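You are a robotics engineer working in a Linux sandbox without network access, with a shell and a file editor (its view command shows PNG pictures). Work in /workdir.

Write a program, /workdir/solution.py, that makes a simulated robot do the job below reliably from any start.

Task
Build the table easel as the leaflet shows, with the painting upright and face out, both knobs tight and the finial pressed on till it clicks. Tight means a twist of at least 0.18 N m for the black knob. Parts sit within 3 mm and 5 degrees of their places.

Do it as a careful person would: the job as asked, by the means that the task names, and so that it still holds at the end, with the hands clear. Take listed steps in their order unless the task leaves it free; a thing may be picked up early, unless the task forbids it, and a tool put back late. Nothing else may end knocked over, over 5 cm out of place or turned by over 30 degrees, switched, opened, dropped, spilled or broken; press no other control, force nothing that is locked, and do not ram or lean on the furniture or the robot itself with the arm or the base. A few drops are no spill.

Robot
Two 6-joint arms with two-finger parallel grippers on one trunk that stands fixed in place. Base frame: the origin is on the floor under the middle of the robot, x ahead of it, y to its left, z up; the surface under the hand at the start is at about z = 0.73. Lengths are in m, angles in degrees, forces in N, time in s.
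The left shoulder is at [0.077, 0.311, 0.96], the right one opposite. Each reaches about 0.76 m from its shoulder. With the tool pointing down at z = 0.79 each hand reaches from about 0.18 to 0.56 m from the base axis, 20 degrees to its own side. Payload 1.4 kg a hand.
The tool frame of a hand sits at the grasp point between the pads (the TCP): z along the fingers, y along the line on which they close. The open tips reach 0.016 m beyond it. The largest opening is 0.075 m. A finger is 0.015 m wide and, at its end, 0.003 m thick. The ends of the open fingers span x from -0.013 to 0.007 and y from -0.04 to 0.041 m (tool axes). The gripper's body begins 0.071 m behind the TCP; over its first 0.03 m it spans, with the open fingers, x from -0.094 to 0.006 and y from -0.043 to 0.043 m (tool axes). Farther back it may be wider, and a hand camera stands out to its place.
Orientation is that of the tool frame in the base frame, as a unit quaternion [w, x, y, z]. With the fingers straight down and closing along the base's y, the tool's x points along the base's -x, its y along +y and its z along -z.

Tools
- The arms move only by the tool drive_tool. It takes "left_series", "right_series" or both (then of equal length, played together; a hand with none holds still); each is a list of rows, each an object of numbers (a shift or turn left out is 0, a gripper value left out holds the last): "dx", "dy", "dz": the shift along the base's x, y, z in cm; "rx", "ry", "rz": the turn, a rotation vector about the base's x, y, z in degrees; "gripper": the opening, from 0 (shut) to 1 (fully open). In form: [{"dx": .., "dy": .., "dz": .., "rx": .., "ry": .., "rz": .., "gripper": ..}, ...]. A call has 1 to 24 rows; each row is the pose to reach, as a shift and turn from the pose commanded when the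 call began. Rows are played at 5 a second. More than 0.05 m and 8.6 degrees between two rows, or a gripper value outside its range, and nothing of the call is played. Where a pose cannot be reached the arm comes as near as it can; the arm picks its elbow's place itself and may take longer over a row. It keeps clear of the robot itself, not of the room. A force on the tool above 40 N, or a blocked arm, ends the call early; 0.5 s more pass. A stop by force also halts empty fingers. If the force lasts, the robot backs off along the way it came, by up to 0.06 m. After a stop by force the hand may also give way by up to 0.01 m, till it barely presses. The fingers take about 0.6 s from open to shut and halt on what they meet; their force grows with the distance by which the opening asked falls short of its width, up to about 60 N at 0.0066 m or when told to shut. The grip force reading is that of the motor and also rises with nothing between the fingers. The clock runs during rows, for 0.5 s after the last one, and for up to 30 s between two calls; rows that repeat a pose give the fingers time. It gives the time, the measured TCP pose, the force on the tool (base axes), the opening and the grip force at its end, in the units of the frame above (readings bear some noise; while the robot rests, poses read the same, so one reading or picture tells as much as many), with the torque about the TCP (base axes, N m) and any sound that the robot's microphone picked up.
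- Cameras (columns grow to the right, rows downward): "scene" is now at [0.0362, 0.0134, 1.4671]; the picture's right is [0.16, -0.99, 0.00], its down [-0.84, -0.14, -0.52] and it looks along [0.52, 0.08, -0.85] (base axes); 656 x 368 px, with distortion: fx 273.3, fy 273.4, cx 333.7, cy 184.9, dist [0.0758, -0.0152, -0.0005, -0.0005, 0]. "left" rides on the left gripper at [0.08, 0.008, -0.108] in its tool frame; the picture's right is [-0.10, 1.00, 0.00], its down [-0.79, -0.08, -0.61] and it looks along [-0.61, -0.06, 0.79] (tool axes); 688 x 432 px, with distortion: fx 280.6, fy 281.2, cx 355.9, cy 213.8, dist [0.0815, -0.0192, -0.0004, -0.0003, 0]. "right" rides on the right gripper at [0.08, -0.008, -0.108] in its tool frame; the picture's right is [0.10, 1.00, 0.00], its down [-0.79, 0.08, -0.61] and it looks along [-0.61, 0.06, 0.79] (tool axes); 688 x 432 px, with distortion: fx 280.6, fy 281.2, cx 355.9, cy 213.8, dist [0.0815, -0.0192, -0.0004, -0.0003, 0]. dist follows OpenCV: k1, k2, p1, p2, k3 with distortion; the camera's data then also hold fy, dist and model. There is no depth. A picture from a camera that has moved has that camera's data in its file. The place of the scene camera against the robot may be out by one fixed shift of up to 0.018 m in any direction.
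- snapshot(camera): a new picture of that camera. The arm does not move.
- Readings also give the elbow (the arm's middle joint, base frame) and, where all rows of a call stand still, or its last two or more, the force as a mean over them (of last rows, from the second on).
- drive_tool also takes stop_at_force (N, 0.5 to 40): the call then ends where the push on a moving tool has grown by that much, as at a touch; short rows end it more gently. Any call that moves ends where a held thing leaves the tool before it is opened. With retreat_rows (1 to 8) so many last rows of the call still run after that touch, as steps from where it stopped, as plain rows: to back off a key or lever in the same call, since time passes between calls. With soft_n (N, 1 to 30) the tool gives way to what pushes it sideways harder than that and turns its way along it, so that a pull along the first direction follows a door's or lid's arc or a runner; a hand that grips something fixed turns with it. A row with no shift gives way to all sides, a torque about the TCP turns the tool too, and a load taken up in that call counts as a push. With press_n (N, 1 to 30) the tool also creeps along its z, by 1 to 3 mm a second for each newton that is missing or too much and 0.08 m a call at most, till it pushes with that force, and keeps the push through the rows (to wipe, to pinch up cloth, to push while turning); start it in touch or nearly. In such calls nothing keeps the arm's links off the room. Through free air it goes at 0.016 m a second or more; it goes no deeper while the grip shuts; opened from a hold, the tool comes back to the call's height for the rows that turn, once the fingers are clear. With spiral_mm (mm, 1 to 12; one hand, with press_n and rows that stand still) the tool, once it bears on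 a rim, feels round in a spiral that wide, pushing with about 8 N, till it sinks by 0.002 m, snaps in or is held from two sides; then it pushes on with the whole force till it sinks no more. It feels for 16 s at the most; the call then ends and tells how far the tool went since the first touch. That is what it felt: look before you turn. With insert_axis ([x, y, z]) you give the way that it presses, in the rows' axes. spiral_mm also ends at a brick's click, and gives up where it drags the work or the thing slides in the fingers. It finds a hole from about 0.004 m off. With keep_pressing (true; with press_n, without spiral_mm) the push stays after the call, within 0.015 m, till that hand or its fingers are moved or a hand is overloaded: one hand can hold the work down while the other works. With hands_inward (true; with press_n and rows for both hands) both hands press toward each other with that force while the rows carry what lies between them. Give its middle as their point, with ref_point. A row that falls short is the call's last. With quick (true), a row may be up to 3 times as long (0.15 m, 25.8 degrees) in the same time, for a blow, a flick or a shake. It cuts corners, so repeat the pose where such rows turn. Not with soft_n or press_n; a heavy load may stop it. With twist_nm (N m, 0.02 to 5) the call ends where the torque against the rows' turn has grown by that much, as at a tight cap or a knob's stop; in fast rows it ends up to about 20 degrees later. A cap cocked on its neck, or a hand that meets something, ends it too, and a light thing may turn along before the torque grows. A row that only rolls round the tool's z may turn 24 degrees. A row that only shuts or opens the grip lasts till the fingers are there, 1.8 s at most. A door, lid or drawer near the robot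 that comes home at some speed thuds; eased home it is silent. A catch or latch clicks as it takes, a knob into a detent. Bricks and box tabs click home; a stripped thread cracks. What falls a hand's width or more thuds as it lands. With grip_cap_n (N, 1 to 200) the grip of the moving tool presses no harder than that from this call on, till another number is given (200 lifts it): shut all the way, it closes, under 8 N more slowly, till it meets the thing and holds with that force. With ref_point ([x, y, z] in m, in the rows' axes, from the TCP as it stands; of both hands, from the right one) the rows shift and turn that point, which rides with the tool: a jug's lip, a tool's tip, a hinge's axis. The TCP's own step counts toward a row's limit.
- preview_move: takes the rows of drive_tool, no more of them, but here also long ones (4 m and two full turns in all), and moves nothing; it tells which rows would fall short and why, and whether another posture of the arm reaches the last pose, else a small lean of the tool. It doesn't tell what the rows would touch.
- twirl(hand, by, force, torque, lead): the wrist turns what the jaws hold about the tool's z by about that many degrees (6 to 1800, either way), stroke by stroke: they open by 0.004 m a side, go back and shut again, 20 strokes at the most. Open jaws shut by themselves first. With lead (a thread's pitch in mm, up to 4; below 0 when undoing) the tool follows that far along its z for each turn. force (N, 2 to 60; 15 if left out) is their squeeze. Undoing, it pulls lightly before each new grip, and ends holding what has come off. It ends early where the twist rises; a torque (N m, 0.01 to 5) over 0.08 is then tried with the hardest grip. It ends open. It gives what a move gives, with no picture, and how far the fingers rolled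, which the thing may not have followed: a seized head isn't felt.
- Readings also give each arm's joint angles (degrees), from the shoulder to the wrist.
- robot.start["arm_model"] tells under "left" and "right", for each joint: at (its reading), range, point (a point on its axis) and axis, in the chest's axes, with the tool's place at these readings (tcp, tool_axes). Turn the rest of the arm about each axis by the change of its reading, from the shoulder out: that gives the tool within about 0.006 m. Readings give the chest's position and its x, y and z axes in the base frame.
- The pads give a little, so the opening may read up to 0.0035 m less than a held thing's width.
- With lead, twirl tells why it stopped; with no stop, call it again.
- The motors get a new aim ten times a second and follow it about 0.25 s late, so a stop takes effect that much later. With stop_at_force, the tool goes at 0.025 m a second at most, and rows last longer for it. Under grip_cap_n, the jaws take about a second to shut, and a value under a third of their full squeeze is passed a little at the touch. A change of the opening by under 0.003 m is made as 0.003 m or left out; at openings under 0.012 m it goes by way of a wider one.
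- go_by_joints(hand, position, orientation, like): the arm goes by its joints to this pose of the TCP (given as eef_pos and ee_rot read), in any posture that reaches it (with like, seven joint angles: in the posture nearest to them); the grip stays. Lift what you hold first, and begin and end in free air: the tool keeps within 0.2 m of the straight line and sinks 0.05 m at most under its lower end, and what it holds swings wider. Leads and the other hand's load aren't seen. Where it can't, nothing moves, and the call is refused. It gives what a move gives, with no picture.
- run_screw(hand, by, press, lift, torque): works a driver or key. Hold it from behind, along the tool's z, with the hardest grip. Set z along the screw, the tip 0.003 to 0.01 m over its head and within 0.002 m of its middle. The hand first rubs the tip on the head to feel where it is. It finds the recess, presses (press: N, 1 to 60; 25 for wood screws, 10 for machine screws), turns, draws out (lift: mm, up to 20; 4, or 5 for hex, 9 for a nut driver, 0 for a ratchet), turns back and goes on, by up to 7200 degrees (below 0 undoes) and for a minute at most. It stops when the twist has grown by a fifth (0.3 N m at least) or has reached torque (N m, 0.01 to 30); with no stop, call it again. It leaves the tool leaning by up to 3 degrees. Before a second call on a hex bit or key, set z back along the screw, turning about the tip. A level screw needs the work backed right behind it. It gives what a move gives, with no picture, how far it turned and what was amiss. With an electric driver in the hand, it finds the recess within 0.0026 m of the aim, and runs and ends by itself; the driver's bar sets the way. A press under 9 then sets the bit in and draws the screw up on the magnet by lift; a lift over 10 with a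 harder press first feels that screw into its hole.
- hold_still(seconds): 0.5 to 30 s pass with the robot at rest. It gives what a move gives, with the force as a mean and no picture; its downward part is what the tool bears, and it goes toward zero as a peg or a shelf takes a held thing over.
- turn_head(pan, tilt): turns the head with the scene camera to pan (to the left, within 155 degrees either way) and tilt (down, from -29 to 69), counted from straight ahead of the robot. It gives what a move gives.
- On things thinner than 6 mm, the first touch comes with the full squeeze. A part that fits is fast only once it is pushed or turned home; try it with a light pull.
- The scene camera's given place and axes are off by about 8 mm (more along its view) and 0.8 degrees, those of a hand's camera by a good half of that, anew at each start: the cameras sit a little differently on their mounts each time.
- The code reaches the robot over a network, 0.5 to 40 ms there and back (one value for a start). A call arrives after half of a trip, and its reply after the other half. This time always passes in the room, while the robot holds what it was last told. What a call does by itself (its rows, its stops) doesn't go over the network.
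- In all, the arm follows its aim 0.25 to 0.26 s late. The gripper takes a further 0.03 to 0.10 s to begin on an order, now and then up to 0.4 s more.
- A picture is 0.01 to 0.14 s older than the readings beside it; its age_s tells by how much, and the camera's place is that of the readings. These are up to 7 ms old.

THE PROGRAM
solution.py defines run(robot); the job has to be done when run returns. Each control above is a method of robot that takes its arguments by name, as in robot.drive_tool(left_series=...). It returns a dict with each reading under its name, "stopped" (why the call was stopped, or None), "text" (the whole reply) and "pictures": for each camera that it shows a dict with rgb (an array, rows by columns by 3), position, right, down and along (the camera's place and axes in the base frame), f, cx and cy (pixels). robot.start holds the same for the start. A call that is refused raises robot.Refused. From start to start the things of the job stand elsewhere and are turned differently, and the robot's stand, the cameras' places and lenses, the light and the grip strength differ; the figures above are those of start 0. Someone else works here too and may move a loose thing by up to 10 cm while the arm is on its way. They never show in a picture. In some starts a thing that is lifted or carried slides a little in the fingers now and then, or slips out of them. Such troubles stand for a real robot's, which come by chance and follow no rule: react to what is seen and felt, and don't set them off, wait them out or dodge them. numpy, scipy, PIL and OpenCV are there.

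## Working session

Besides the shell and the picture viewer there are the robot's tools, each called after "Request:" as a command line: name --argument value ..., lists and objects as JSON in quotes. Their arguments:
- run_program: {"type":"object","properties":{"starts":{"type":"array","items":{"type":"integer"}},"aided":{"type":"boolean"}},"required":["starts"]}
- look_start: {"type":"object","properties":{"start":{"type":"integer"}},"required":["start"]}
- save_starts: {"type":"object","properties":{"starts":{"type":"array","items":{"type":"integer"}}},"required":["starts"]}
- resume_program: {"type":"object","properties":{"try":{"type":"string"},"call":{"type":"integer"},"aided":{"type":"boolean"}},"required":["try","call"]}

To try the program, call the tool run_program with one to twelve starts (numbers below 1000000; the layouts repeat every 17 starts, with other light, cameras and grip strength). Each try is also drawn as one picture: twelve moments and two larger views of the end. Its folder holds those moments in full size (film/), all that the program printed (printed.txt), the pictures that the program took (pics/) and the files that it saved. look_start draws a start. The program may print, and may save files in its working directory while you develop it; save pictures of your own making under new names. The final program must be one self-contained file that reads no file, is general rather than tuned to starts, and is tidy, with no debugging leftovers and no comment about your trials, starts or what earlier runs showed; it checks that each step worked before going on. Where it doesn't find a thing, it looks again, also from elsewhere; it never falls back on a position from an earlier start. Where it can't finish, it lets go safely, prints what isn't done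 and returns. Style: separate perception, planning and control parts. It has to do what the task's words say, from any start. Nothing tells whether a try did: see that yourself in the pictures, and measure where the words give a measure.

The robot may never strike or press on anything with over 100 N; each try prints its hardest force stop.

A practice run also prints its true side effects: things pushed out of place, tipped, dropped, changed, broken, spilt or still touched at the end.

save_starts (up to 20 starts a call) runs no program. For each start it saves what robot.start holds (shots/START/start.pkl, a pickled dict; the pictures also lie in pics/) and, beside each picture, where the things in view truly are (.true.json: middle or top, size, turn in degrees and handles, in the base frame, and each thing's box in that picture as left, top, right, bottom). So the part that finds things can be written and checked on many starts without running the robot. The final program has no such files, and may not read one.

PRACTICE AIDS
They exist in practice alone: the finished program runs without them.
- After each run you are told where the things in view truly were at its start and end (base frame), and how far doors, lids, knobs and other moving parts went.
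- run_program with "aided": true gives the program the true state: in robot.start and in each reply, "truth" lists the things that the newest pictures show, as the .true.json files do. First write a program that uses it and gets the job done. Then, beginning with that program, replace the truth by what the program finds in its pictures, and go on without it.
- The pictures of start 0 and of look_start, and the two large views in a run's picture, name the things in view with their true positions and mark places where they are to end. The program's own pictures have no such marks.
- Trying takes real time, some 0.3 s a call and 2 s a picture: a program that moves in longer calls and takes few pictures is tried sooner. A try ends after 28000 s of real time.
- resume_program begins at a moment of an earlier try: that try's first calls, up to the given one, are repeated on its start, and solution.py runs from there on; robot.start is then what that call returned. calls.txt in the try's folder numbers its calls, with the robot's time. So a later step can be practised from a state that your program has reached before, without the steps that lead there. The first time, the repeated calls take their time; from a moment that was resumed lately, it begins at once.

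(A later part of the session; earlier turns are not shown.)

```bash
cd /workdir/dev; cat src/f1_world.py src/f2_view.py
```

```text
# ======================================================================
# Perception, part 3: the belief about arms, cameras and things (a Kalman filter)
# ======================================================================

def spread(shifts_mm, turns_deg):
    """A pose's covariance from standard deviations along and about its axes."""
    return np.diag(np.r_[np.broadcast_to(shifts_mm, 3) * MM, np.broadcast_to(turns_deg, 3) * DEG] ** 2)


def spread_at(T, reference, covariance):
    """A covariance that is given in the axes of `reference`, in those of T."""
    A = adjoint(inverse(T) @ reference)
    return A @ covariance @ A.T


def on_a_level(T, shift_mm, turn_deg, height_mm=0.0, tilt_deg=0.0):
    """The covariance of a pose that may be off mainly along the table."""
    return spread_at(T, pose(None, T[:3, 3]), spread((shift_mm, shift_mm, height_mm), (tilt_deg, tilt_deg, turn_deg)))


class Node:
    """Something with an uncertain pose, given in the axes of its parent (None: the room)."""

    surprises = spread(3, 0.3)

    def __init__(self, slot, parent, local):
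        self.slot, self.parent, self.local = slot, parent, local

    @property
    def pose(self):
        return self.local if self.parent is None else self.parent.pose @ self.local

    def slope(self, size):
        """Its step, in its own axes, per change of the filter's state: 6 x size."""
        G = np.zeros((6, size)) if self.parent is None else adjoint(inverse(self.local)) @ self.parent.slope(size)
        G[:, self.slot] += np.eye(6)
        return G

    def correct(self, change):
        self.local = self.local @ nudge(change[self.slot])


class Thing(Node):
    def __init__(self, slot, kind):
        super().__init__(slot, None, None)
        self.kind, self.shape = kind, kind.shape
        self.place, self.width, self.fast = None, 0.0, False

    @property
    def known(self):
        return self.local is not None

    @property
    def holder(self):
        return self.parent if isinstance(self.parent, Hand) else None

    @property
    def root(self):
        return self.parent.root if isinstance(self.parent, Thing) else self

    @property
    def middle(self):
        return apply(self.pose, self.shape.middle)

    def slipping(self, shift_mm, turn_deg):
        """The covariance of a slip in the fingers; round parts pivot between the pads more easily."""
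        pivot = turn_deg * (2.2 if self.kind.is_round else 1)
        return spread_at(self.pose, self.holder.pose, spread(np.multiply((1, 0.2, 1), shift_mm), (turn_deg / 3, pivot, turn_deg / 3)))

    @property
    def surprises(self):
        """The covariance of a slip in the fingers, or of a nudge."""
        if self.holder:
            return self.slipping(4, 7)
        if self.place and self.place.hosts:
            return spread(1.5, 0.8)
        if self.kind.lies_flat:
            return on_a_level(self.pose, 4, 1.5)
        return on_a_level(self.pose, 4, min(25, 0.25 / self.shape.radius), 1, 2)


class Hand:
    """Where a hand truly is: its shoulder sits a little askew, and each joint is off its reading by a sum of five terms."""

    # Rows: fixed offset, bend per N m, play on gravity's side, play on the side it came from, the rest.
    USUAL = DEG * np.array([[0, 0, 0, 0, 0, 0], [0, 0.04, 0.04, 0.35, 0.45, 0], [0, 0, 0, 0.13, 0.12, 0.04],
                            [-0.17, -0.09, -0.02, -0.04, -0.05, -0.06], [0, 0, 0, 0, 0, 0]])
    DOUBT = DEG * np.array([[0.5, 0.6, 0.6, 2.2, 2.0, 2.2], [0, 0.03, 0.05, 0.15, 0.3, 0.2], [0, 0, 0, 0.07, 0.1, 0.07],
                            [0.03, 0.04, 0.04, 0.04, 0.04, 0.04], [0.06, 0.06, 0.07, 0.08, 0.09, 0.09]])

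    surprises = np.diag((DOUBT * np.array([[0.3], [0.3], [0.3], [0.0], [3.0]])).ravel() ** 2)

    def __init__(self, slot, name):
        self.slot, self.name = slot, name
        self.local = self.USUAL.copy()
        self.q, self.came_from, self.opening, self.load = None, np.zeros(6), FULL_OPENING, 0.0
        self.shoulder, self.camera, self.lens, self._cache = None, None, None, (None,)

    @property
    def askew(self):
        return self.shoulder.local @ inverse(SHOULDER[self.name])

    def terms(self, q, came_from=0.0):
        torques = gravity_torques(self.name, q, self.load)
        ones = np.ones_like(torques)
        return np.stack([ones, torques, np.tanh(torques / 0.04), came_from * ones, ones], -2)

    def errors(self, q):
        return np.sum(self.terms(q) * self.local, -2)

    def frames_at(self, q):
        """The true poses of the links at these joint readings."""
        return self.askew @ link_frames(self.name, q + self.errors(q))

    def frames_for(self, T):
        """The poses of the links when the tool is at T."""
        return self.askew @ link_frames(self.name, joints_for(self.name, inverse(self.askew) @ T))

    def rough_joints(self, T):
        return joints_for(self.name, inverse(self.askew) @ T) - self.local[0]

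    def joints_to_reach(self, T):
        """The joint readings at which the tool truly is at T."""
        near = self.rough_joints(T)
        return near + self.local[0] - self.errors(near)

    def _now(self):
        key = (self.q.tobytes(), self.came_from.tobytes(), self.local.tobytes(), self.shoulder.local.tobytes(), self.load)
        if key != self._cache[0]:
            terms = self.terms(self.q, self.came_from)
            true = self.q + np.sum(terms * self.local, 0)
            self._cache = key, self.askew @ link_frames(self.name, true), (jacobian(self.name, true)[:, None] * terms).reshape(6, -1)
        return self._cache

    @property
    def frames(self):
        return self._now()[1]

    @property
    def pose(self):
        return self.frames[6]

    def slope(self, size):
        G = np.zeros((6, size))
        G[:, self.slot], G[:, self.shoulder.slot] = self._now()[2], adjoint(inverse(self.pose) @ self.shoulder.local)
        return G

    def correct(self, change):
        self.local = self.local + change[self.slot].reshape(5, 6)


class World:
    """All nodes, with one covariance over their errors."""

    def __init__(self):
        self.cov, self.nodes = np.zeros((0, 0)), []
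        self.room = [(TRUNK, np.eye(4))]
        self.hands = {name: self._add(Hand, np.diag(Hand.DOUBT.ravel() ** 2), name) for name in HANDS}
        for name, hand in self.hands.items():
            hand.shoulder = self._add(Node, spread((8, 3, 3), (0.3, 0.6, 0.3)), None, SHOULDER[name] @ turn_y(-0.8 * DEG))
            hand.camera = self._add(Node, spread((3, 3, 5.5), 0.35), hand, CAMERA_MOUNT[name])
        self.head, self.lens = (self._add(Node, np.zeros((6, 6)), None, np.eye(4)) for _ in range(2))
        self.things = [self._add(Thing, np.zeros((6, 6)), kind)
                       for name, kind in KINDS.items() for _ in range(HOW_MANY[name])]

    def _add(self, node_type, covariance, *arguments):
        size = len(self.cov)
        self.cov = block_diag(self.cov, covariance)
        self.nodes.append(node_type(slice(size, len(self.cov)), *arguments))
        return self.nodes[-1]

    def all(self, name):
        return [thing for thing in self.things if thing.kind.name == name]

    def one(self, name):
        return self.all(name)[0]

    def other(self, hand):
        return self.hands[OTHER[hand.name]]

    def at(self, step):
        return next((thing for thing in self.things if thing.place is step), None)

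    def held_by(self, hand):
        return next((thing for thing in self.things if thing.parent is hand), None)

    def values(self):
        return [node.local for node in self.nodes]

    def restore(self, values):
        for node, local in zip(self.nodes, values):
            node.local = local

    def correct(self, change):
        for node in self.nodes:
            if node.local is not None:
                node.correct(change)

    def put(self, node, T, covariance, parent=None, tied_to=None):
        """Sets a node's pose anew. With `tied_to`, it also shares that node's present error."""
        node.parent, node.local = parent, T if parent is None else inverse(parent.pose) @ T
        G = np.zeros((6, len(self.cov)))
        if tied_to is not None:
            G = self.slope(tied_to, None, T) - (0 if parent is None else self.slope(parent, None, T))
        shared = G @ self.cov
        self.cov[node.slot, :], self.cov[:, node.slot] = shared, shared.T
        self.cov[node.slot, node.slot] = shared @ G.T + covariance

    def relabel(self, thing, motion):
        """Describes a thing by one of its look-alike poses."""
        thing.local, A = thing.local @ motion, adjoint(inverse(motion))
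        self.cov[thing.slot, :] = A @ self.cov[thing.slot, :]
        self.cov[:, thing.slot] = self.cov[:, thing.slot] @ A.T

    def forget(self, thing):
        self.put(thing, None, np.zeros((6, 6)))

    def loosen(self, node, covariance):
        self.cov[node.slot, node.slot] += covariance

    def slope(self, node, seen_from, T=None):
        """The step of a node against another (or the room), in the axes of T, per change of the state."""
        back = inverse(node.pose if T is None else T)
        G = adjoint(back @ node.pose) @ node.slope(len(self.cov))
        return G if seen_from is None else G - adjoint(back @ seen_from.pose) @ seen_from.slope(len(self.cov))

    def doubt(self, node, seen_from, T=None):
        G = self.slope(node, seen_from, T)
        return G @ self.cov @ G.T

    def assume(self, node, T, covariance, axes):
        """Takes in that a node is at T along and about some of T's axes."""
        G, miss = self.slope(node, None, T)[axes], -step_between(T, node.pose)[axes]
        gain = self.cov @ G.T @ np.linalg.inv(G @ self.cov @ G.T + covariance[np.ix_(axes, axes)])
        self.correct(gain @ miss)
        self.cov = self.cov - gain @ G @ self.cov

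    def arm_moved(self, hand, q, came_from):
        """Takes in new joint readings; what was known of the last term fades with the way gone."""
        if hand.q is not None:
            way = np.abs(q - hand.q)
            kept = np.exp(-0.15 * np.minimum(way / DEG, 1) - np.linalg.norm(way) / (40 * DEG))
            rest = np.arange(hand.slot.stop - 6, hand.slot.stop)
            hand.local = np.r_[hand.local[:4], hand.local[4:] * kept]
            self.cov[rest, :] *= kept[:, None]
            self.cov[:, rest] *= kept
            self.cov[rest, rest] += (1 - kept ** 2) * Hand.DOUBT[4] ** 2
        hand.q, hand.came_from = q, came_from


# ======================================================================
# Perception, part 4: matching the belief to a picture
# ======================================================================

@dataclass(eq=False)
class Fit:
    """A match of some nodes to a picture, not yet taken into the covariance."""
    values: list
    change: np.ndarray
    slope: np.ndarray
    information: np.ndarray
    surprise: float
    edge_share: dict
    colour_share: dict
    amount: dict

    def holds(self, node, strict=False):
        amount, merit = (9, 0.6) if strict else (5, 0.52)
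        return self.amount[node] >= amount and self.merit(node) > merit and self.colour_share[node] > 0.35

    def merit(self, node):
        return 0.65 * self.edge_share[node] + 0.35 * self.colour_share[node]

    @property
    def worth(self):
        return sum(math.sqrt(amount) * (self.merit(node) - 0.3) for node, amount in self.amount.items()) - 0.02 * self.surprise


class View:
    """A picture together with the camera that took it."""

    def __init__(self, world, picture, camera):
        self.world, self.picture, self.camera = world, picture, camera
        self.random = np.random.default_rng(0)
        self.aim()

    def aim(self, shake=spread(0.1, 0.02)):
        self.world.put(self.world.lens, self.camera.pose, shake, self.camera)

    @property
    def pose(self):
        return self.world.lens.pose

    def scene(self):
        """The nodes, and their (shape, pose in the camera's axes) pairs."""
        back = inverse(self.pose)
        items = [(thing, thing.shape, thing.pose) for thing in self.world.things if thing.known]
        for hand in self.world.hands.values():
            items += [(hand, shape, T) for shape, T in arm_shapes(hand.frames, hand.opening)
                      if shape is not CAMERA_SHAPE or hand.camera is not self.camera]
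        return [node for node, _, _ in items], [(shape, back @ T) for _, shape, T in items]

    def render(self, nodes, spacing=4.0):
        """The visible edge and skin samples of the nodes, with `owner` counting in `nodes`."""
        owners, placed = self.scene()
        wanted = [i for i, node in enumerate(owners) if node in nodes and placed[i][0].trust.any()]
        wanted = [i for i in wanted if isinstance(owners[i], Thing) or placed[i][0] in FINGER_SHAPES.values()]
        edges = visible_edges(self.picture, placed, wanted, self.pose[2, :3], spacing)
        skin = visible_skin(self.picture, placed, wanted, edges)
        to_node = np.array([inverse(node.pose) @ self.pose for node in nodes])
        for samples in (edges, skin):
            samples.owner = np.array([nodes.index(owners[i]) for i in samples.owner], int)
            samples.local = transform_each(to_node[samples.owner], samples.point)
        return edges, skin

    def follow(self, samples, nodes):
        """Moves the samples' pixels to the present belief; gives their change per step of their node (n x 2 x 6)."""
        back = inverse(self.pose)
        T = np.array([back @ node.pose for node in nodes])[samples.owner]
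        samples.point = transform_each(T, samples.local)
        samples.pixel = self.picture.project(samples.point)
        by_shift = self.picture.pixel_slopes(samples.point) @ T[:, :3, :3]
        return np.concatenate([by_shift, np.cross(samples.local[:, None], by_shift)], 2)

    def slopes(self, nodes):
        return np.array([self.world.slope(node, self.world.lens) for node in nodes])

    @staticmethod
    def edge_weights(edges):
        """Many samples on one edge tell little more than a few."""
        _, which, count = np.unique(edges.line, return_inverse=True, return_counts=True)
        return edges.trust / np.sqrt(1 + count[which] / 5)

    def edge_noise(self, edges):
        """The variance of a found edge, in pixels, from the picture and from the model."""
        return 0.3 ** 2 + (0.3 * MM * self.picture.focal[0] / edges.point[:, 2]) ** 2

    def promise(self, nodes):
        """The covariance that a good match of the nodes would leave."""
        edges, _ = self.render(nodes)
        if len(edges) < 5:
            return self.world.cov
        rows = np.einsum("ni,nij->nj", edges.normal, self.follow(edges, nodes))
        weight = (edges.owner == np.arange(len(nodes))[:, None]) * self.edge_weights(edges)
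        weight = 0.6 * weight ** 2 / self.edge_noise(edges) * (weight.sum(1, keepdims=True) > 6.5)
        information = block_diag(*((rows.T * weight[:, None]) @ rows))
        return self.narrowed(self.slopes(nodes).reshape(len(information), -1), information)

    def narrowed(self, slope, information):
        shared = self.world.cov @ slope.T
        gain = np.linalg.solve(np.eye(len(slope)) + information @ slope @ shared, information)
        covariance = self.world.cov - shared @ gain @ shared.T
        return (covariance + covariance.T) / 2

    def guesses(self, nodes, edges, skin, count=3):
        """Changes of the state, within its doubt, that bring the nodes onto their likeness in the picture."""
        weight = np.r_[self.edge_weights(edges), np.zeros(len(skin))]
        for k in range(len(nodes)):
            mine = np.flatnonzero(skin.owner == k)
            weight[len(edges) + mine] = 0.6 * weight[:len(edges)][edges.owner == k].sum() / max(len(mine), 8)
        layer = np.r_[direction_of(edges.normal), DIRECTIONS + skin.colour]
        samples = Samples(**{key: np.concatenate([getattr(edges, key), getattr(skin, key)]) for key in ("local", "owner")})
        use = self.random.permutation(len(samples))[:320]
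        samples, layer, weight = samples.pick(use), layer[use], (weight[use] / weight[use].sum()).astype(np.float32)
        variances, axes = np.linalg.eigh(self.world.cov)
        root = axes * np.sqrt(np.maximum(variances, 0))
        moves = self.follow(samples, nodes) @ (self.slopes(nodes) @ root)[samples.owner]
        _, sizes, modes = np.linalg.svd((moves * np.sqrt(weight)[:, None, None]).reshape(-1, len(root)), full_matrices=False)
        sizes = sizes[:max(1, min(7, np.sum(sizes > 0.6)))]
        if sizes[0] < 0.8:
            return [np.zeros(len(root))]
        modes = modes[:len(sizes)].T
        moves = (moves @ modes).reshape(-1, len(sizes)).T.astype(np.float32)
        slacks = [s for s in (8, 4, 2, 1) if s == 1 or np.prod(np.maximum(2.5 * sizes / s, 1)) > 25]
        best, width = np.zeros((1, len(sizes))), np.full(len(sizes), 1.3)
        for slack in [slacks[0]] + slacks + [1, 0]:
            tries = np.r_[best, best[self.random.integers(len(best), size=1500)] + width * self.random.normal(size=(1500, len(sizes)))]
            pixels = samples.pixel.astype(np.float32) + (tries.astype(np.float32) @ moves).reshape(len(tries), -1, 2)
            score = self.picture.score(pixels, layer, weight, slack) - 0.003 * np.sum(tries ** 2, 1)
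            best = tries[distinct(tries * sizes, score, max(slack, 1) * 0.8, 14 if slack > 1 else 6)]
            width = np.minimum(max(slack, 1) * 0.6 / sizes, 0.8)
        apart = distinct(best * sizes, -np.arange(len(best)), 2.5, count)
        return list(best[apart] @ (root @ modes).T)

    def settle(self, nodes, change, scales):
        """Starts from a change of the state and draws the nodes' edges onto those of the picture."""
        world, before = self.world, self.world.values()
        world.correct(change)
        edges, skin = self.render(nodes)
        weight = self.edge_weights(edges) ** 2
        member = (edges.owner == np.arange(len(nodes))[:, None]).astype(float)
        for scale in scales:
            rows = np.einsum("ni,nij->nj", edges.normal, self.follow(edges, nodes))
            miss, quality = nearest_edges(self.picture, edges, scale)
            w = member * weight * quality / self.edge_noise(edges) / (1 + (miss / (0.7 * scale)) ** 2) ** 2 / max(1, scale / 1.5) ** 2
            information = block_diag(*((rows.T * w[:, None]) @ rows))
            slope = self.slopes(nodes).reshape(6 * len(nodes), -1)
            shared = world.cov @ slope.T
            pull = np.linalg.solve(np.eye(len(slope)) + information @ slope @ shared,
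                                   ((w * miss) @ rows).ravel() + information @ slope @ change)
            world.correct(shared @ pull - change)
            change = shared @ pull
        self.follow(edges, nodes)
        self.follow(skin, nodes)
        miss, quality = nearest_edges(self.picture, edges, 1.0)
        weight = member * self.edge_weights(edges)
        close = quality * np.exp(-0.5 * miss ** 2 / (0.8 ** 2 + (0.4 * MM * self.picture.focal[0] / edges.point[:, 2]) ** 2))
        coloured = self.picture.colour_agreement(skin)
        fit = Fit(world.values(), change, slope, information, float(pull @ slope @ change),
                  dict(zip(nodes, weight @ close / (weight.sum(1) + 1e-9))),
                  {node: (coloured[skin.owner == k].sum() + 0.6) / (np.sum(skin.owner == k) + 1) for k, node in enumerate(nodes)},
                  dict(zip(nodes, weight.sum(1))))
        world.restore(before)
        return fit

    def best_fit(self, nodes):
        edges, skin = self.render(nodes)
        if len(edges) < 5:
            return None
        scales = (3, 2, 1.5, 1) if len(nodes) > 1 else (2, 1.5, 1, 1)
        return max((self.settle(nodes, guess, scales) for guess in self.guesses(nodes, edges, skin)), key=lambda fit: fit.worth)

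    def accept(self, fit):
        self.world.restore(fit.values)
        self.world.cov = self.narrowed(fit.slope, fit.information)

    def own_blur(self, thing):
        """By how many pixels the thing's own doubt, apart from the camera's, may move it."""
        own = np.sqrt(np.diag(self.world.cov[thing.slot, thing.slot]))
        distance = np.linalg.norm(thing.middle - self.pose[:3, 3])
        return (own[:3].max() + own[3:].max() * thing.shape.radius / 2) * self.picture.focal[0] / distance

    def block_own_hand(self):
        """Keeps the camera's own fingers from passing for anything else."""
        owners, placed = self.scene()
        own = [pair for node, pair in zip(owners, placed) if node is self.camera.parent]
        self.picture.block(own[:3])

    def match_fingers(self):
        fit = self.best_fit([self.camera.parent])
        if fit and fit.edge_share[self.camera.parent] > 0.5:
            self.accept(fit)

    def amounts(self, things):
        """How much of each thing is in view."""
        edges = self.render(things)[0] if things else None
        return dict(zip(things, np.bincount(edges.owner, self.edge_weights(edges), len(things)))) if things else {}

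    def match(self, things, strict=False):
        """Updates the belief from these things. Gives the merit of each one in view: 0 if it is not as believed."""
        amount = self.amounts(things)
        things = sorted((thing for thing in things if amount[thing] >= 5), key=amount.get, reverse=True)
        found = dict.fromkeys(things, 0.0)
        fit = self.best_fit(things) if len(things) > 1 else None
        sure = [thing for thing in things if fit and fit.holds(thing, strict)]
        sure = [thing for thing in sure if self.own_blur(thing) < 2.5] or sure[:1]
        if sure:
            self.accept(fit if sure == things else self.settle(sure, fit.change, (1.5, 1)))
            found.update({thing: fit.merit(thing) for thing in sure})
        for thing in things:
            if not found[thing]:
                fit = self.best_fit([thing])
                if fit and fit.holds(thing, strict):
                    found[thing] = fit.merit(thing)
                    self.accept(fit)
                elif not fit or fit.amount[thing] < 5:
                    del found[thing]
        return found

    def match_loosely(self, things, loose, to_beat=0.0):
        """Matches things once more, with more doubt about some nodes. That doubt only stays if it helps."""
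        values, covariance = self.world.values(), self.world.cov.copy()
        for node in loose:
            self.world.loosen(node, node.surprises)
        found = {thing: merit for thing, merit in self.match(things, strict=True).items() if merit > to_beat}
        if not found:
            self.world.restore(values)
            self.world.cov = covariance
        return found

    def check(self, things):
        """Like match, but allows for a thing that was nudged and for a camera that is not quite where it is believed."""
        self.block_own_hand()
        found = self.match([thing for thing in things if thing.known])
        amount = self.amounts([thing for thing in found if thing.holder is not self.camera.parent])
        missed = sorted((thing for thing in amount if not found[thing]), key=amount.get, reverse=True)
        if 2 * sum(amount[thing] for thing in missed) > sum(amount.values()):
            found.update(self.match_loosely(missed, [self.camera.parent or self.camera, missed[0].root]))
        for thing in sorted(found, key=lambda thing: -thing.shape.radius):
            if not found[thing]:
                found.update(self.match([thing]))
            if found[thing] < (0.8 if thing.holder else 0.6):
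                found.update(self.match_loosely([thing], [thing], found[thing] + 0.05))
        return found


def distinct(points, score, gap, count):
    """The indices of the best points that lie at least `gap` apart."""
    order, chosen = np.argsort(-score)[:60 * count], []
    while len(order) and len(chosen) < count:
        chosen.append(order[0])
        order = order[np.linalg.norm(points[order] - points[order[0]], axis=1) > gap]
    return chosen
```

```bash
cd /workdir/dev; cat src/d_edges.py src/e_colours.py src/c1_parts.py
```

```text
# ======================================================================
# Perception, part 1: pictures, and where a model's edges lie in them
# ======================================================================

class Lens:
    """How a camera maps points, given in its own axes, to pixels."""

    def __init__(self, data):
        self.height, self.width = np.shape(data["rgb"])[:2]
        self.focal = np.array([data["f"], data.get("fy", data["f"])], float)
        self.centre = np.array([data["cx"], data["cy"]], float)
        self.dist = np.array(data.get("dist", np.zeros(5)), float)

    def project(self, points):
        depth = np.maximum(points[..., 2], 1e-3)
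        x, y = points[..., 0] / depth, points[..., 1] / depth
        k1, k2, p1, p2 = self.dist[:4]
        r2 = np.minimum(x * x + y * y, 3.0)
        gain = 1 + r2 * (k1 + k2 * r2)
        u = x * gain + 2 * p1 * x * y + p2 * (r2 + 2 * x * x)
        v = y * gain + 2 * p2 * x * y + p1 * (r2 + 2 * y * y)
        return np.stack([u, v], -1) * self.focal + self.centre

    def pixel_slopes(self, points):
        """How the pixels of the points change as the points move: n x 2 x 3."""
        here = self.project(points)
        return np.stack([(self.project(points + 1e-6 * e) - here) / 1e-6 for e in np.eye(3)], -1)

    def rays(self, pixels):
        lens = np.array([[self.focal[0], 0, self.centre[0]], [0, self.focal[1], self.centre[1]], [0, 0, 1]])
        flat = cv2.undistortPoints(np.asarray(pixels, float).reshape(-1, 1, 2), lens, self.dist)[:, 0]
        return unit(np.c_[flat, np.ones(len(flat))])

    def inside(self, pixels, margin=4):
        return ((pixels[..., 0] > margin) & (pixels[..., 0] < self.width - 1 - margin)
                & (pixels[..., 1] > margin) & (pixels[..., 1] < self.height - 1 - margin))


class Picture(Lens):
    def __init__(self, data):
        super().__init__(data)
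        self.rgb = np.asarray(data["rgb"])
        axes = Rotation.from_matrix(np.c_[data["right"], data["down"], data["along"]])
        self.stated_pose = pose(axes.as_matrix(), data["position"])
        self.white = np.ones(3)
        self.blocked = np.zeros((self.height, self.width), bool)
        self._evidence = {}

    @staticmethod
    def read(image, pixels):
        """The image's values at an n x m x 2 array of pixel positions."""
        pixels = pixels.astype(np.float32)
        return cv2.remap(image, pixels[..., 0], pixels[..., 1], cv2.INTER_LINEAR,
                         borderMode=cv2.BORDER_REPLICATE)

    def slopes(self):
        """Relative changes of brightness and hue per pixel, along columns and rows."""
        light = cv2.GaussianBlur((self.rgb.astype(np.float32) / 255) ** EDGE_GAMMA, (0, 0), 0.6)
        colour = cv2.transform(light, np.array([[0.33, 0.5, 0.17], [0.9, -0.9, 0], [0.3, 0.3, -0.6]]))
        level = cv2.GaussianBlur(colour[..., 0], (0, 0), 4.0)[..., None] + 0.2 ** EDGE_GAMMA
        return [cv2.Scharr(colour, cv2.CV_32F, *d) / (32 * EDGE_GAMMA * level) for d in ((1, 0), (0, 1))]

    def edge_maps(self):
        """For each of some directions, how clearly (0 to 1) an edge with that normal crosses each pixel."""
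        dx, dy = self.slopes
        xx, xy, yy = (cv2.GaussianBlur(np.einsum("ijk,ijk->ij", a, b), (0, 0), 0.7) for a, b in ((dx, dx), (dx, dy), (dy, dy)))
        maps = []
        for k in range(DIRECTIONS):
            c, s = math.cos(k * math.pi / DIRECTIONS), math.sin(k * math.pi / DIRECTIONS)
            across = np.maximum(c * c * xx + 2 * c * s * xy + s * s * yy, 0)
            strength = np.maximum(np.sqrt(across) - 1.3 * np.sqrt(np.maximum(xx + yy - across, 0)), 0)
            maps.append(strength / (strength + 0.04))
        return maps

    def evidence(self, slack):
        """The edge maps, spread by `slack` pixels, and under them the colour maps: one array."""
        if slack not in self._evidence:
            size = 2 * slack + 1
            edges = [cv2.blur(cv2.dilate(m, np.ones((size, size))), (size, size)) if slack else m for m in self.edge_maps]
            maps = np.array(edges + [cv2.blur(m, (size, size)) for m in self.colour_maps])
            maps[:, [0, -1]] = maps[:, :, [0, -1]] = UNSEEN_EVIDENCE
            maps[:, self.blocked] = UNSEEN_EVIDENCE
            self._evidence[slack] = maps
        return self._evidence[slack]

    def score(self, pixels, layer, weight, slack):
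        """The weighted evidence at each of k guesses for the pixels of n samples (k x n x 2)."""
        column = np.clip(pixels[..., 0] + 0.5, 0, self.width - 1).astype(np.int32)
        row = np.clip(pixels[..., 1] + 0.5, 0, self.height - 1).astype(np.int32)
        return self.evidence(slack).ravel().take((layer * self.height + row) * self.width + column) @ weight

    def colour_agreement(self, skin):
        column, row = np.clip(skin.pixel.round().astype(int), 0, (self.width - 1, self.height - 1)).T
        return self.colour_maps[skin.colour, row, column]

    def silhouette(self, placed):
        """The pixels that some (shape, pose) pairs cover."""
        mask = np.zeros((self.height, self.width), np.uint8)
        for shape, T in placed:
            for solid in shape.solids:
                corners = apply(T, solid.corners)
                ahead = corners[corners[:, 2] > 0.02]
                between = (ahead[:, None] + np.linspace(0, 1, 7)[:, None, None, None] * (corners - ahead[:, None])).reshape(-1, 3)
                pixels = self.project(between[between[:, 2] > 0.02])
                if len(pixels):
                    cv2.fillConvexPoly(mask, cv2.convexHull(pixels.round().astype(np.int32)), 1)
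        return mask

    def block(self, placed):
        self.blocked = cv2.dilate(self.silhouette(placed), np.ones((5, 5))) > 0
        self._evidence = {}

    def colour_maps(self):
        return colour_maps(self.rgb, self.white)


EDGE_GAMMA = 1.5
PROFILE_STEP = 0.5
DIRECTIONS = 8
UNSEEN_EVIDENCE = 0.2


def direction_of(normal):
    return np.round(np.arctan2(normal[..., 1], normal[..., 0]) / math.pi * DIRECTIONS).astype(int) % DIRECTIONS


class Samples:
    """Points on the edges or the skin of some shapes, as parallel arrays."""

    def __init__(self, **columns):
        self.__dict__.update(columns)

    def __len__(self):
        return len(self.owner)

    def pick(self, which):
        return Samples(**{k: v[which] for k, v in self.__dict__.items()})


def outline(picture, shape, T, spacing):
    """Points along those edges of a shape (at T in the camera's axes) that face the camera."""
    eye = inverse(T)[:3, 3]
    view = unit(eye - (shape.start + shape.end) / 2)
    facing_a, facing_b = np.sum(shape.face_a * view, 1), np.sum(shape.face_b * view, 1)
    contour = (facing_a > 0) != (facing_b > 0)
    edges = np.flatnonzero((contour | (shape.sharp & (facing_a > 0))) & (shape.trust > 0))
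    a, b = apply(T, shape.start[edges]), apply(T, shape.end[edges])
    length = np.linalg.norm(np.cross(unit(a), unit(b)), axis=1) * picture.focal[0]
    count = np.floor(length / spacing + (edges * 0.618) % 1).astype(int)
    edge = np.repeat(edges, count)
    along = (np.arange(len(edge)) - np.repeat(np.cumsum(count) - count, count) + 0.5) / np.repeat(count, count)
    run = shape.end[edge] - shape.start[edge]
    local = shape.start[edge] + run * along[:, None]
    point = apply(T, local)
    pixel = picture.project(point)
    tangent = unit(picture.project(point + unit(run) @ T[:3, :3].T * 1e-4) - pixel)
    away = np.where((facing_a[edge] < facing_b[edge])[:, None], shape.face_a[edge], shape.face_b[edge])
    samples = Samples(edge=edge, along=along, local=local, point=point, pixel=pixel,
                          normal=np.c_[tangent[:, 1], -tangent[:, 0]], contour=contour[edge],
                          far_face=away @ T[:3, :3].T, line=shape.line[edge], trust=shape.trust[edge],
                          owner=np.zeros(len(edge), int))
    return samples.pick((point[:, 2] > 0.02) & picture.inside(pixel))


def skin_spots(picture, shape, T, most=70):
    """Points of known colour on those faces of a shape that face the camera."""
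    point = apply(T, shape.skin)
    pixel = picture.project(point)
    facing = -np.sum(unit(point) * (shape.skin_normal @ T[:3, :3].T), 1)
    good = np.flatnonzero((facing > 0.25 + 0.5 * (np.arange(len(point)) * 0.382 % 1)) & (shape.skin_colour >= 0)
                          & (point[:, 2] > 0.02) & picture.inside(pixel))
    good = good[::max(1, math.ceil(len(good) / most))]
    return Samples(local=shape.skin[good], point=point[good], pixel=pixel[good], colour=shape.skin_colour[good],
                   normal=np.tile([0.6, 0.8], (len(good), 1)), owner=np.zeros(len(good), int))


def unhidden(picture, placed, wanted, sampler):
    """The samples of the wanted ones among the placed (shape, pose in camera axes) pairs that nothing hides."""
    parts = [sampler(picture, *placed[index]) for index in wanted]
    samples = Samples(**{k: np.concatenate([p.__dict__[k] for p in parts]) for k in parts[0].__dict__})
    samples.owner = np.repeat(wanted, [len(p) for p in parts])
    seen = np.ones(len(samples), bool)
    rays = unit(samples.point)
    reach = np.linalg.norm(samples.point, axis=1)
    aside = np.c_[samples.normal, np.zeros(len(samples))] * (2.5 * samples.point[:, 2:] / picture.focal[0])
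    for index, (shape, T) in enumerate(placed):
        middle = apply(T, shape.middle)
        ahead = np.clip(rays @ middle, 0, reach)
        near = seen & (np.linalg.norm(rays * ahead[:, None] - middle, axis=1) < shape.radius + 0.004)
        if not near.any():
            continue
        back = inverse(T)
        own, other = np.flatnonzero(near & (samples.owner == index)), np.flatnonzero(near & (samples.owner != index))
        nearer = (1 - 0.002 / reach[other])[:, None]
        probes = [apply(back, (samples.point[other] + side * aside[other]) * nearer) for side in (-1, 1)]
        hidden = shape.hides(back[:3, 3], np.concatenate([samples.local[own]] + probes))
        seen[np.r_[own, other, other][hidden]] = False
    return samples.pick(seen)


def visible_edges(picture, placed, wanted, up, spacing=4.0):
    samples = unhidden(picture, placed, wanted, functools.partial(outline, spacing=spacing))
    samples.trust = samples.trust * np.where(samples.contour & (samples.far_face @ up < -0.8), 0.45, 1.0)
    samples.line = samples.line + 1000 * samples.owner
    return thin_out_crowded(samples, spacing)


def visible_skin(picture, placed, wanted, edges):
    samples = unhidden(picture, placed, wanted, skin_spots)
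    if len(samples) and len(edges):
        samples = samples.pick(cKDTree(edges.pixel).query(samples.pixel)[0] > 1.6)
    return samples


def thin_out_crowded(samples, spacing):
    """Edges that run side by side blur into one: drop inner ones, trust contours less."""
    pairs = cKDTree(samples.pixel).query_pairs(math.hypot(3.0, spacing * 0.6), output_type="ndarray")
    i, j = pairs.T
    gap = np.abs(np.sum((samples.pixel[i] - samples.pixel[j]) * samples.normal[i], 1))
    parallel = np.abs(np.sum(samples.normal[i] * samples.normal[j], 1)) > 0.94
    crowded = np.zeros(len(samples), bool)
    crowded[pairs[parallel & (gap < 3.0) & (gap > 0.5) & (samples.line[i] != samples.line[j])]] = True
    samples.trust = samples.trust * np.where(crowded, 0.5, 1.0)
    return samples.pick(~crowded | samples.contour)


def nearest_edges(picture, samples, scale):
    """Per sample the picture's best edge within about `scale` pixels along the normal: its offset and quality (0 to 1)."""
    offsets = np.arange(-2 * scale - 1, 2 * scale + 1.01, PROFILE_STEP)
    if not len(samples):
        return np.zeros(0), np.zeros(0)
    normal = samples.normal[:, None]
    tangent = normal[..., ::-1] * (-1, 1)
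    middle = samples.pixel[:, None] + offsets[:, None] * normal
    dx, dy = (sum(picture.read(slope, middle + k * tangent) for k in (-1.3, 0, 1.3)) / 3 for slope in picture.slopes)
    across = np.linalg.norm(dx * normal[..., :1] + dy * normal[..., 1:], axis=2)
    lengthwise = np.linalg.norm(dx * tangent[..., :1] + dy * tangent[..., 1:], axis=2)
    strength = np.maximum(across - 0.7 * lengthwise, 0) * picture.inside(middle, 1)
    left, mid, right = strength[:, :-2], strength[:, 1:-1], strength[:, 2:]
    fine = 0.5 * (left - right) / np.minimum(left - 2 * mid + right, -1e-9)
    where = offsets[1:-1] + np.clip(fine, -0.5, 0.5) * PROFILE_STEP
    crest = np.where((mid > left) & (mid >= right), mid, 0.0)
    quality = crest ** 2 / (crest ** 2 + 0.015 ** 2)
    best = np.arange(len(samples)), (quality * np.sqrt(crest) * np.exp(-0.5 * (where / scale) ** 2)).argmax(1)
    return where[best], quality[best]
def colour_maps(rgb, white):
    return np.full((len(COLOURS),)+rgb.shape[:2], 0.6, np.float32)
# ======================================================================
# The easel's parts: their shapes, how they rest, and where to grip them
# ======================================================================

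TABLE_Z = 0.73
PITCH = 66
# The frame of the easel in that of its base: on top of the beam, z along the bars, -y to the front.
EASEL = shift(0, 7.4 * MM, 47.3 * MM) @ turn_x(-10 * DEG)


def at_mm(x=0.0, y=0.0, z=0.0):
    return shift(x * MM, y * MM, z * MM)


@dataclass(eq=False)
class Kind:
    """What is known of one kind of part.

    It may be put down in the first `steady` ones of its `rests`. Each grip is (middle in mm, closing axis, width in mm, cost).
    """
    name: str
    shape: Shape
    rests: list = field(default_factory=lambda: [np.eye(4)])
    twins: list = field(default_factory=lambda: [np.eye(4)])
    is_round: bool = False
    grips: list = field(default_factory=list)
    mass: float = 0.0
    steady: int = 1
    squeeze: float = 0.02

    def __post_init__(self):
        self.balls = self.shape.balls()
        self.rests = [self.set_down(rest) for rest in self.rests]

    @property
    def lies_flat(self):
        return self.name in ("base", "tray", "board")

    @property
    def passable(self):
        """Whether two hands can hold it at once."""
        return self.shape.radius > 18 * MM and self.mass < 0.3

    def set_down(self, T):
        """That attitude, with the middle over the origin and the lowest point at z = 0."""
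        middle = apply(T, self.shape.middle)
        return shift(-middle[0], -middle[1], -apply(T, self.shape.corners)[:, 2].min()) @ T

    def alike(self, step=15 * DEG):
        """The motions that leave the part looking as it did."""
        spins = [turn_z(a) for a in np.arange(0, 2 * math.pi - 1e-6, step)] if self.is_round else [np.eye(4)]
        return np.array([twin @ spin for twin in self.twins for spin in spins])


def make_base():
    shape = Shape().block(200, 170, 0, 13.6, colour="walnut", ends=(0.3, 0.5), trust=0.6)
    shape.mark(rectangle(100.4, 14.3, 13.9, 0, -66)).paint(None, (-53, -76, 10), (53, -56, 15))
    shape.paint("brass", (-48, -72, 10), (48, -60, 15))
    shape.block(188, 42, -42, 0, colour="beech", at=EASEL, ends=(0, 1))
    for x, width in ((-PITCH, 22.4), (0, 26.3), (PITCH, 22.4)):
        shape.slot(width, 16.3, -32, 0, x, at=EASEL, open_ends=(False, True))
    grips = [(apply(EASEL, (x * MM, 0, -13 * MM)) / MM, EASEL[:3, 1], 42, abs(x) / 25) for x in range(-40, 41, 20)]
    return Kind("base", shape, grips=grips, mass=0.45)


def make_bar(name, width, length, tip_diameter, total):
    shape = Shape().body([rectangle(width - 3, 12.8, 0), rectangle(width, 15.8, 3), rectangle(width, 15.8, length - 6.7),
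                          rectangle(width - 6.1, 10, length)], "beech")
    if name == "upright":
        shape.bore(10.3, -7.9, 7.9, at=at_mm(z=54) @ turn_x(90 * DEG))
    shape.lathe([(length, tip_diameter), (total - 1.2, tip_diameter), (total, tip_diameter - 2.4)], ends=(0, 1))
    grips = [((0, 0, z), axis, across, abs(z - 105) / 50)
             for z in range(75, 181, 15) for axis, across in ((X, width), (Y, 16))]
    return Kind(name, shape,
                rests=[turn_x(90 * DEG), turn_y(90 * DEG)], twins=[np.eye(4), turn_z(math.pi)], grips=grips, mass=0.06, steady=2)


def make_peg():
    shape = Shape().lathe([(-24, 6.6), (-22.5, 9.6), (22.5, 9.6), (24, 6.6)], colour="walnut")
    grips = [((0, 0, z), X, 9.7, cost) for z, cost in ((-21, 0.4), (-18, 0), (-14, 0), (0, 0))]
    return Kind("peg", shape, rests=[turn_x(90 * DEG)],
                twins=[np.eye(4), turn_x(math.pi)], is_round=True, grips=grips)


def make_ledge():
    shape = Shape().block(188, 50, 0, 13.8, y=-8, colour="beech", ends=(1, [1, 1, 1, 0]))
    for x, width in ((-PITCH, 23.2), (0, 27.2), (PITCH, 23.2)):
        shape.slot(width, 17.2, 0, 13.8, x)
    shape.block(188, 6, 13.8, 20.5, y=-30, ends=(0, 1), trust=0.6)
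    grips = [((x, -8, 8), Y, 50, abs(x) / 40) for x in range(-60, 61, 20)]
    grips += [((x, -28, 10.3), Z, 20.6, 0.3 + abs(x) / 40) for x in range(-60, 61, 30)]
    grips += [((x, 6, 7), Z, 14, 0.8) for x in (-33, 33)]
    return Kind("ledge", shape,
                rests=[np.eye(4), turn_x(90 * DEG), turn_x(-90 * DEG), turn_x(171 * DEG)], grips=grips, mass=0.08, steady=3)


def make_painting():
    shape = Shape().block(170, 15.7, 0, 110, colour="canvas", ends=(0.3, 1))
    shape.paint(None, (-86, -9, -1), (86, -7.5, 111))
    shape.paint("sky", (-86, -9, 80), (30, -7.5, 108)).paint("field", (-86, -9, 2), (86, -7.5, 32))
    grips = [((x, 0, 99), Y, 16, abs(x) / 50) for x in range(-70, 71, 14)]
    grips += [((x, 0, z), Y, 16, 2.0) for x in (-74, 74) for z in (30, 55, 80)]
    grips += [((x, 0, 11), Y, 16, 2.0) for x in (-40, 0, 40)]
    return Kind("painting", shape,
                rests=[np.eye(4), turn_x(-90 * DEG), turn_x(90 * DEG)], grips=grips, mass=0.06, squeeze=4 * MM)


def make_holder():
    shape = Shape().block(47.8, 49.8, 0, 13.8, y=-8, colour="walnut", ends=([1, 1, 1, 0], 1)).slot(27.2, 17.2, 0, 13.8)
    shape.block(47.5, 5.8, -5.8, 0, y=-30, ends=(1, 0), trust=0.6)
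    grips = [((0, y, 7), X, 48, abs(y + 8) / 30) for y in (-22, -8, 6)]
    grips += [((x, -8, 7), Y, 50, abs(x) / 30) for x in (-12, 0, 12)]
    return Kind("holder", shape,
                rests=[turn_y(math.pi), turn_x(-8 * DEG), turn_x(90 * DEG), turn_y(90 * DEG), turn_y(-90 * DEG)],
                grips=grips, mass=0.02, steady=5)


def make_rail():
    shape = Shape().block(172, 31.9, -6.9, 6.9, colour="beech").slot(27.2, 17.2, -6.9, 6.9)
    shape.bore(7.3, -6.9, 6.9, PITCH).bore(7.3, -6.9, 6.9, -PITCH)
    grips = [((x, 0, 0), Y, 32, x / 40) for x in (0, 20, 40, 60)] + [((x, 0, 0), Z, 14, 1.0) for x in (33,)]
    return Kind("rail", shape, rests=[np.eye(4), turn_x(90 * DEG)],
                twins=[np.eye(4), turn_z(math.pi), turn_x(math.pi), turn_y(math.pi)], grips=grips, mass=0.05)


def make_collar():
    shape = Shape().lathe([(-4.5, 19.9), (4.5, 19.9)], colour="brass").bore(6.7, -4.5, 4.5)
    return Kind("collar", shape, rests=[np.eye(4), turn_x(90 * DEG)],
                twins=[np.eye(4), turn_x(math.pi)], is_round=True,
                grips=[((0, 0, z), X, 20, z / 5) for z in (0, 1.5, 3)] + [((0, 0, 0), Z, 9, 1.0)], mass=0.02)


def make_knob():
    shape = Shape().lathe([(0, 27.7), (14, 27.7), (15.5, 24.7)], colour="black")
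    return Kind("knob", shape, rests=[np.eye(4), turn_x(math.pi), turn_x(90 * DEG)],
                is_round=True, grips=[((0, 0, 8), X, 28, 0), ((0, 0, 8), Z, 16, 1.0)], mass=0.01, steady=2)


def make_finial():
    shape = Shape().lathe([(0, 18), (11.6, 18), (13.9, 13.9)], colour="walnut", ends=(1, 0))
    shape.lathe([(13.9, 13.9), (22, 23.4), (27.2, 23.4), (30.6, 19.7), (36.8, 4.3)], colour="walnut", ends=(0, 1))
    return Kind("finial", shape, rests=[np.eye(4), turn_x(82 * DEG)],
                is_round=True, grips=[((0, 0, 24.5), X, 23.6, 0), ((0, 0, 6), X, 18, 0.2)], mass=0.01)


def make_tray():
    shape = Shape().block(300, 290, 0, 5.9, colour="birch", ends=(0.3, 1))
    for y in (-35, 35):
        shape.block(300, 9.8, 5.9, 14, y=y, ends=(0, 1), trust=0.4)
    return Kind("tray", shape, twins=[np.eye(4), turn_z(math.pi)])


def make_board():
    """The fittings board, with the pegs' cradles at -y and the painting's blocks at +x."""
    shape = Shape().block(280, 290, 0, 5.8, colour="birch", ends=(0.3, 1))
    for x, side in itertools.product((-100, -50), (-7, 7)):
        shape.block(3, 20, 5.8, 19, x + side, -100, trust=0)
    for y, side in itertools.product((-45, 45), (-12, 12)):
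        shape.block(6, 20, 5.8, 34, 100 + side, y, trust=0)
    return Kind("board", shape)


KINDS = {kind.name: kind for kind in (
    make_base(), make_bar("upright", 22, 219, 5.8, 250), make_bar("mast", 26, 241, 8, 252), make_peg(), make_ledge(),
    make_painting(), make_holder(), make_rail(), make_collar(), make_knob(), make_finial(), make_tray(), make_board())}
HOW_MANY = {name: 2 if name in ("upright", "peg", "collar", "knob") else 1 for name in KINDS}
```

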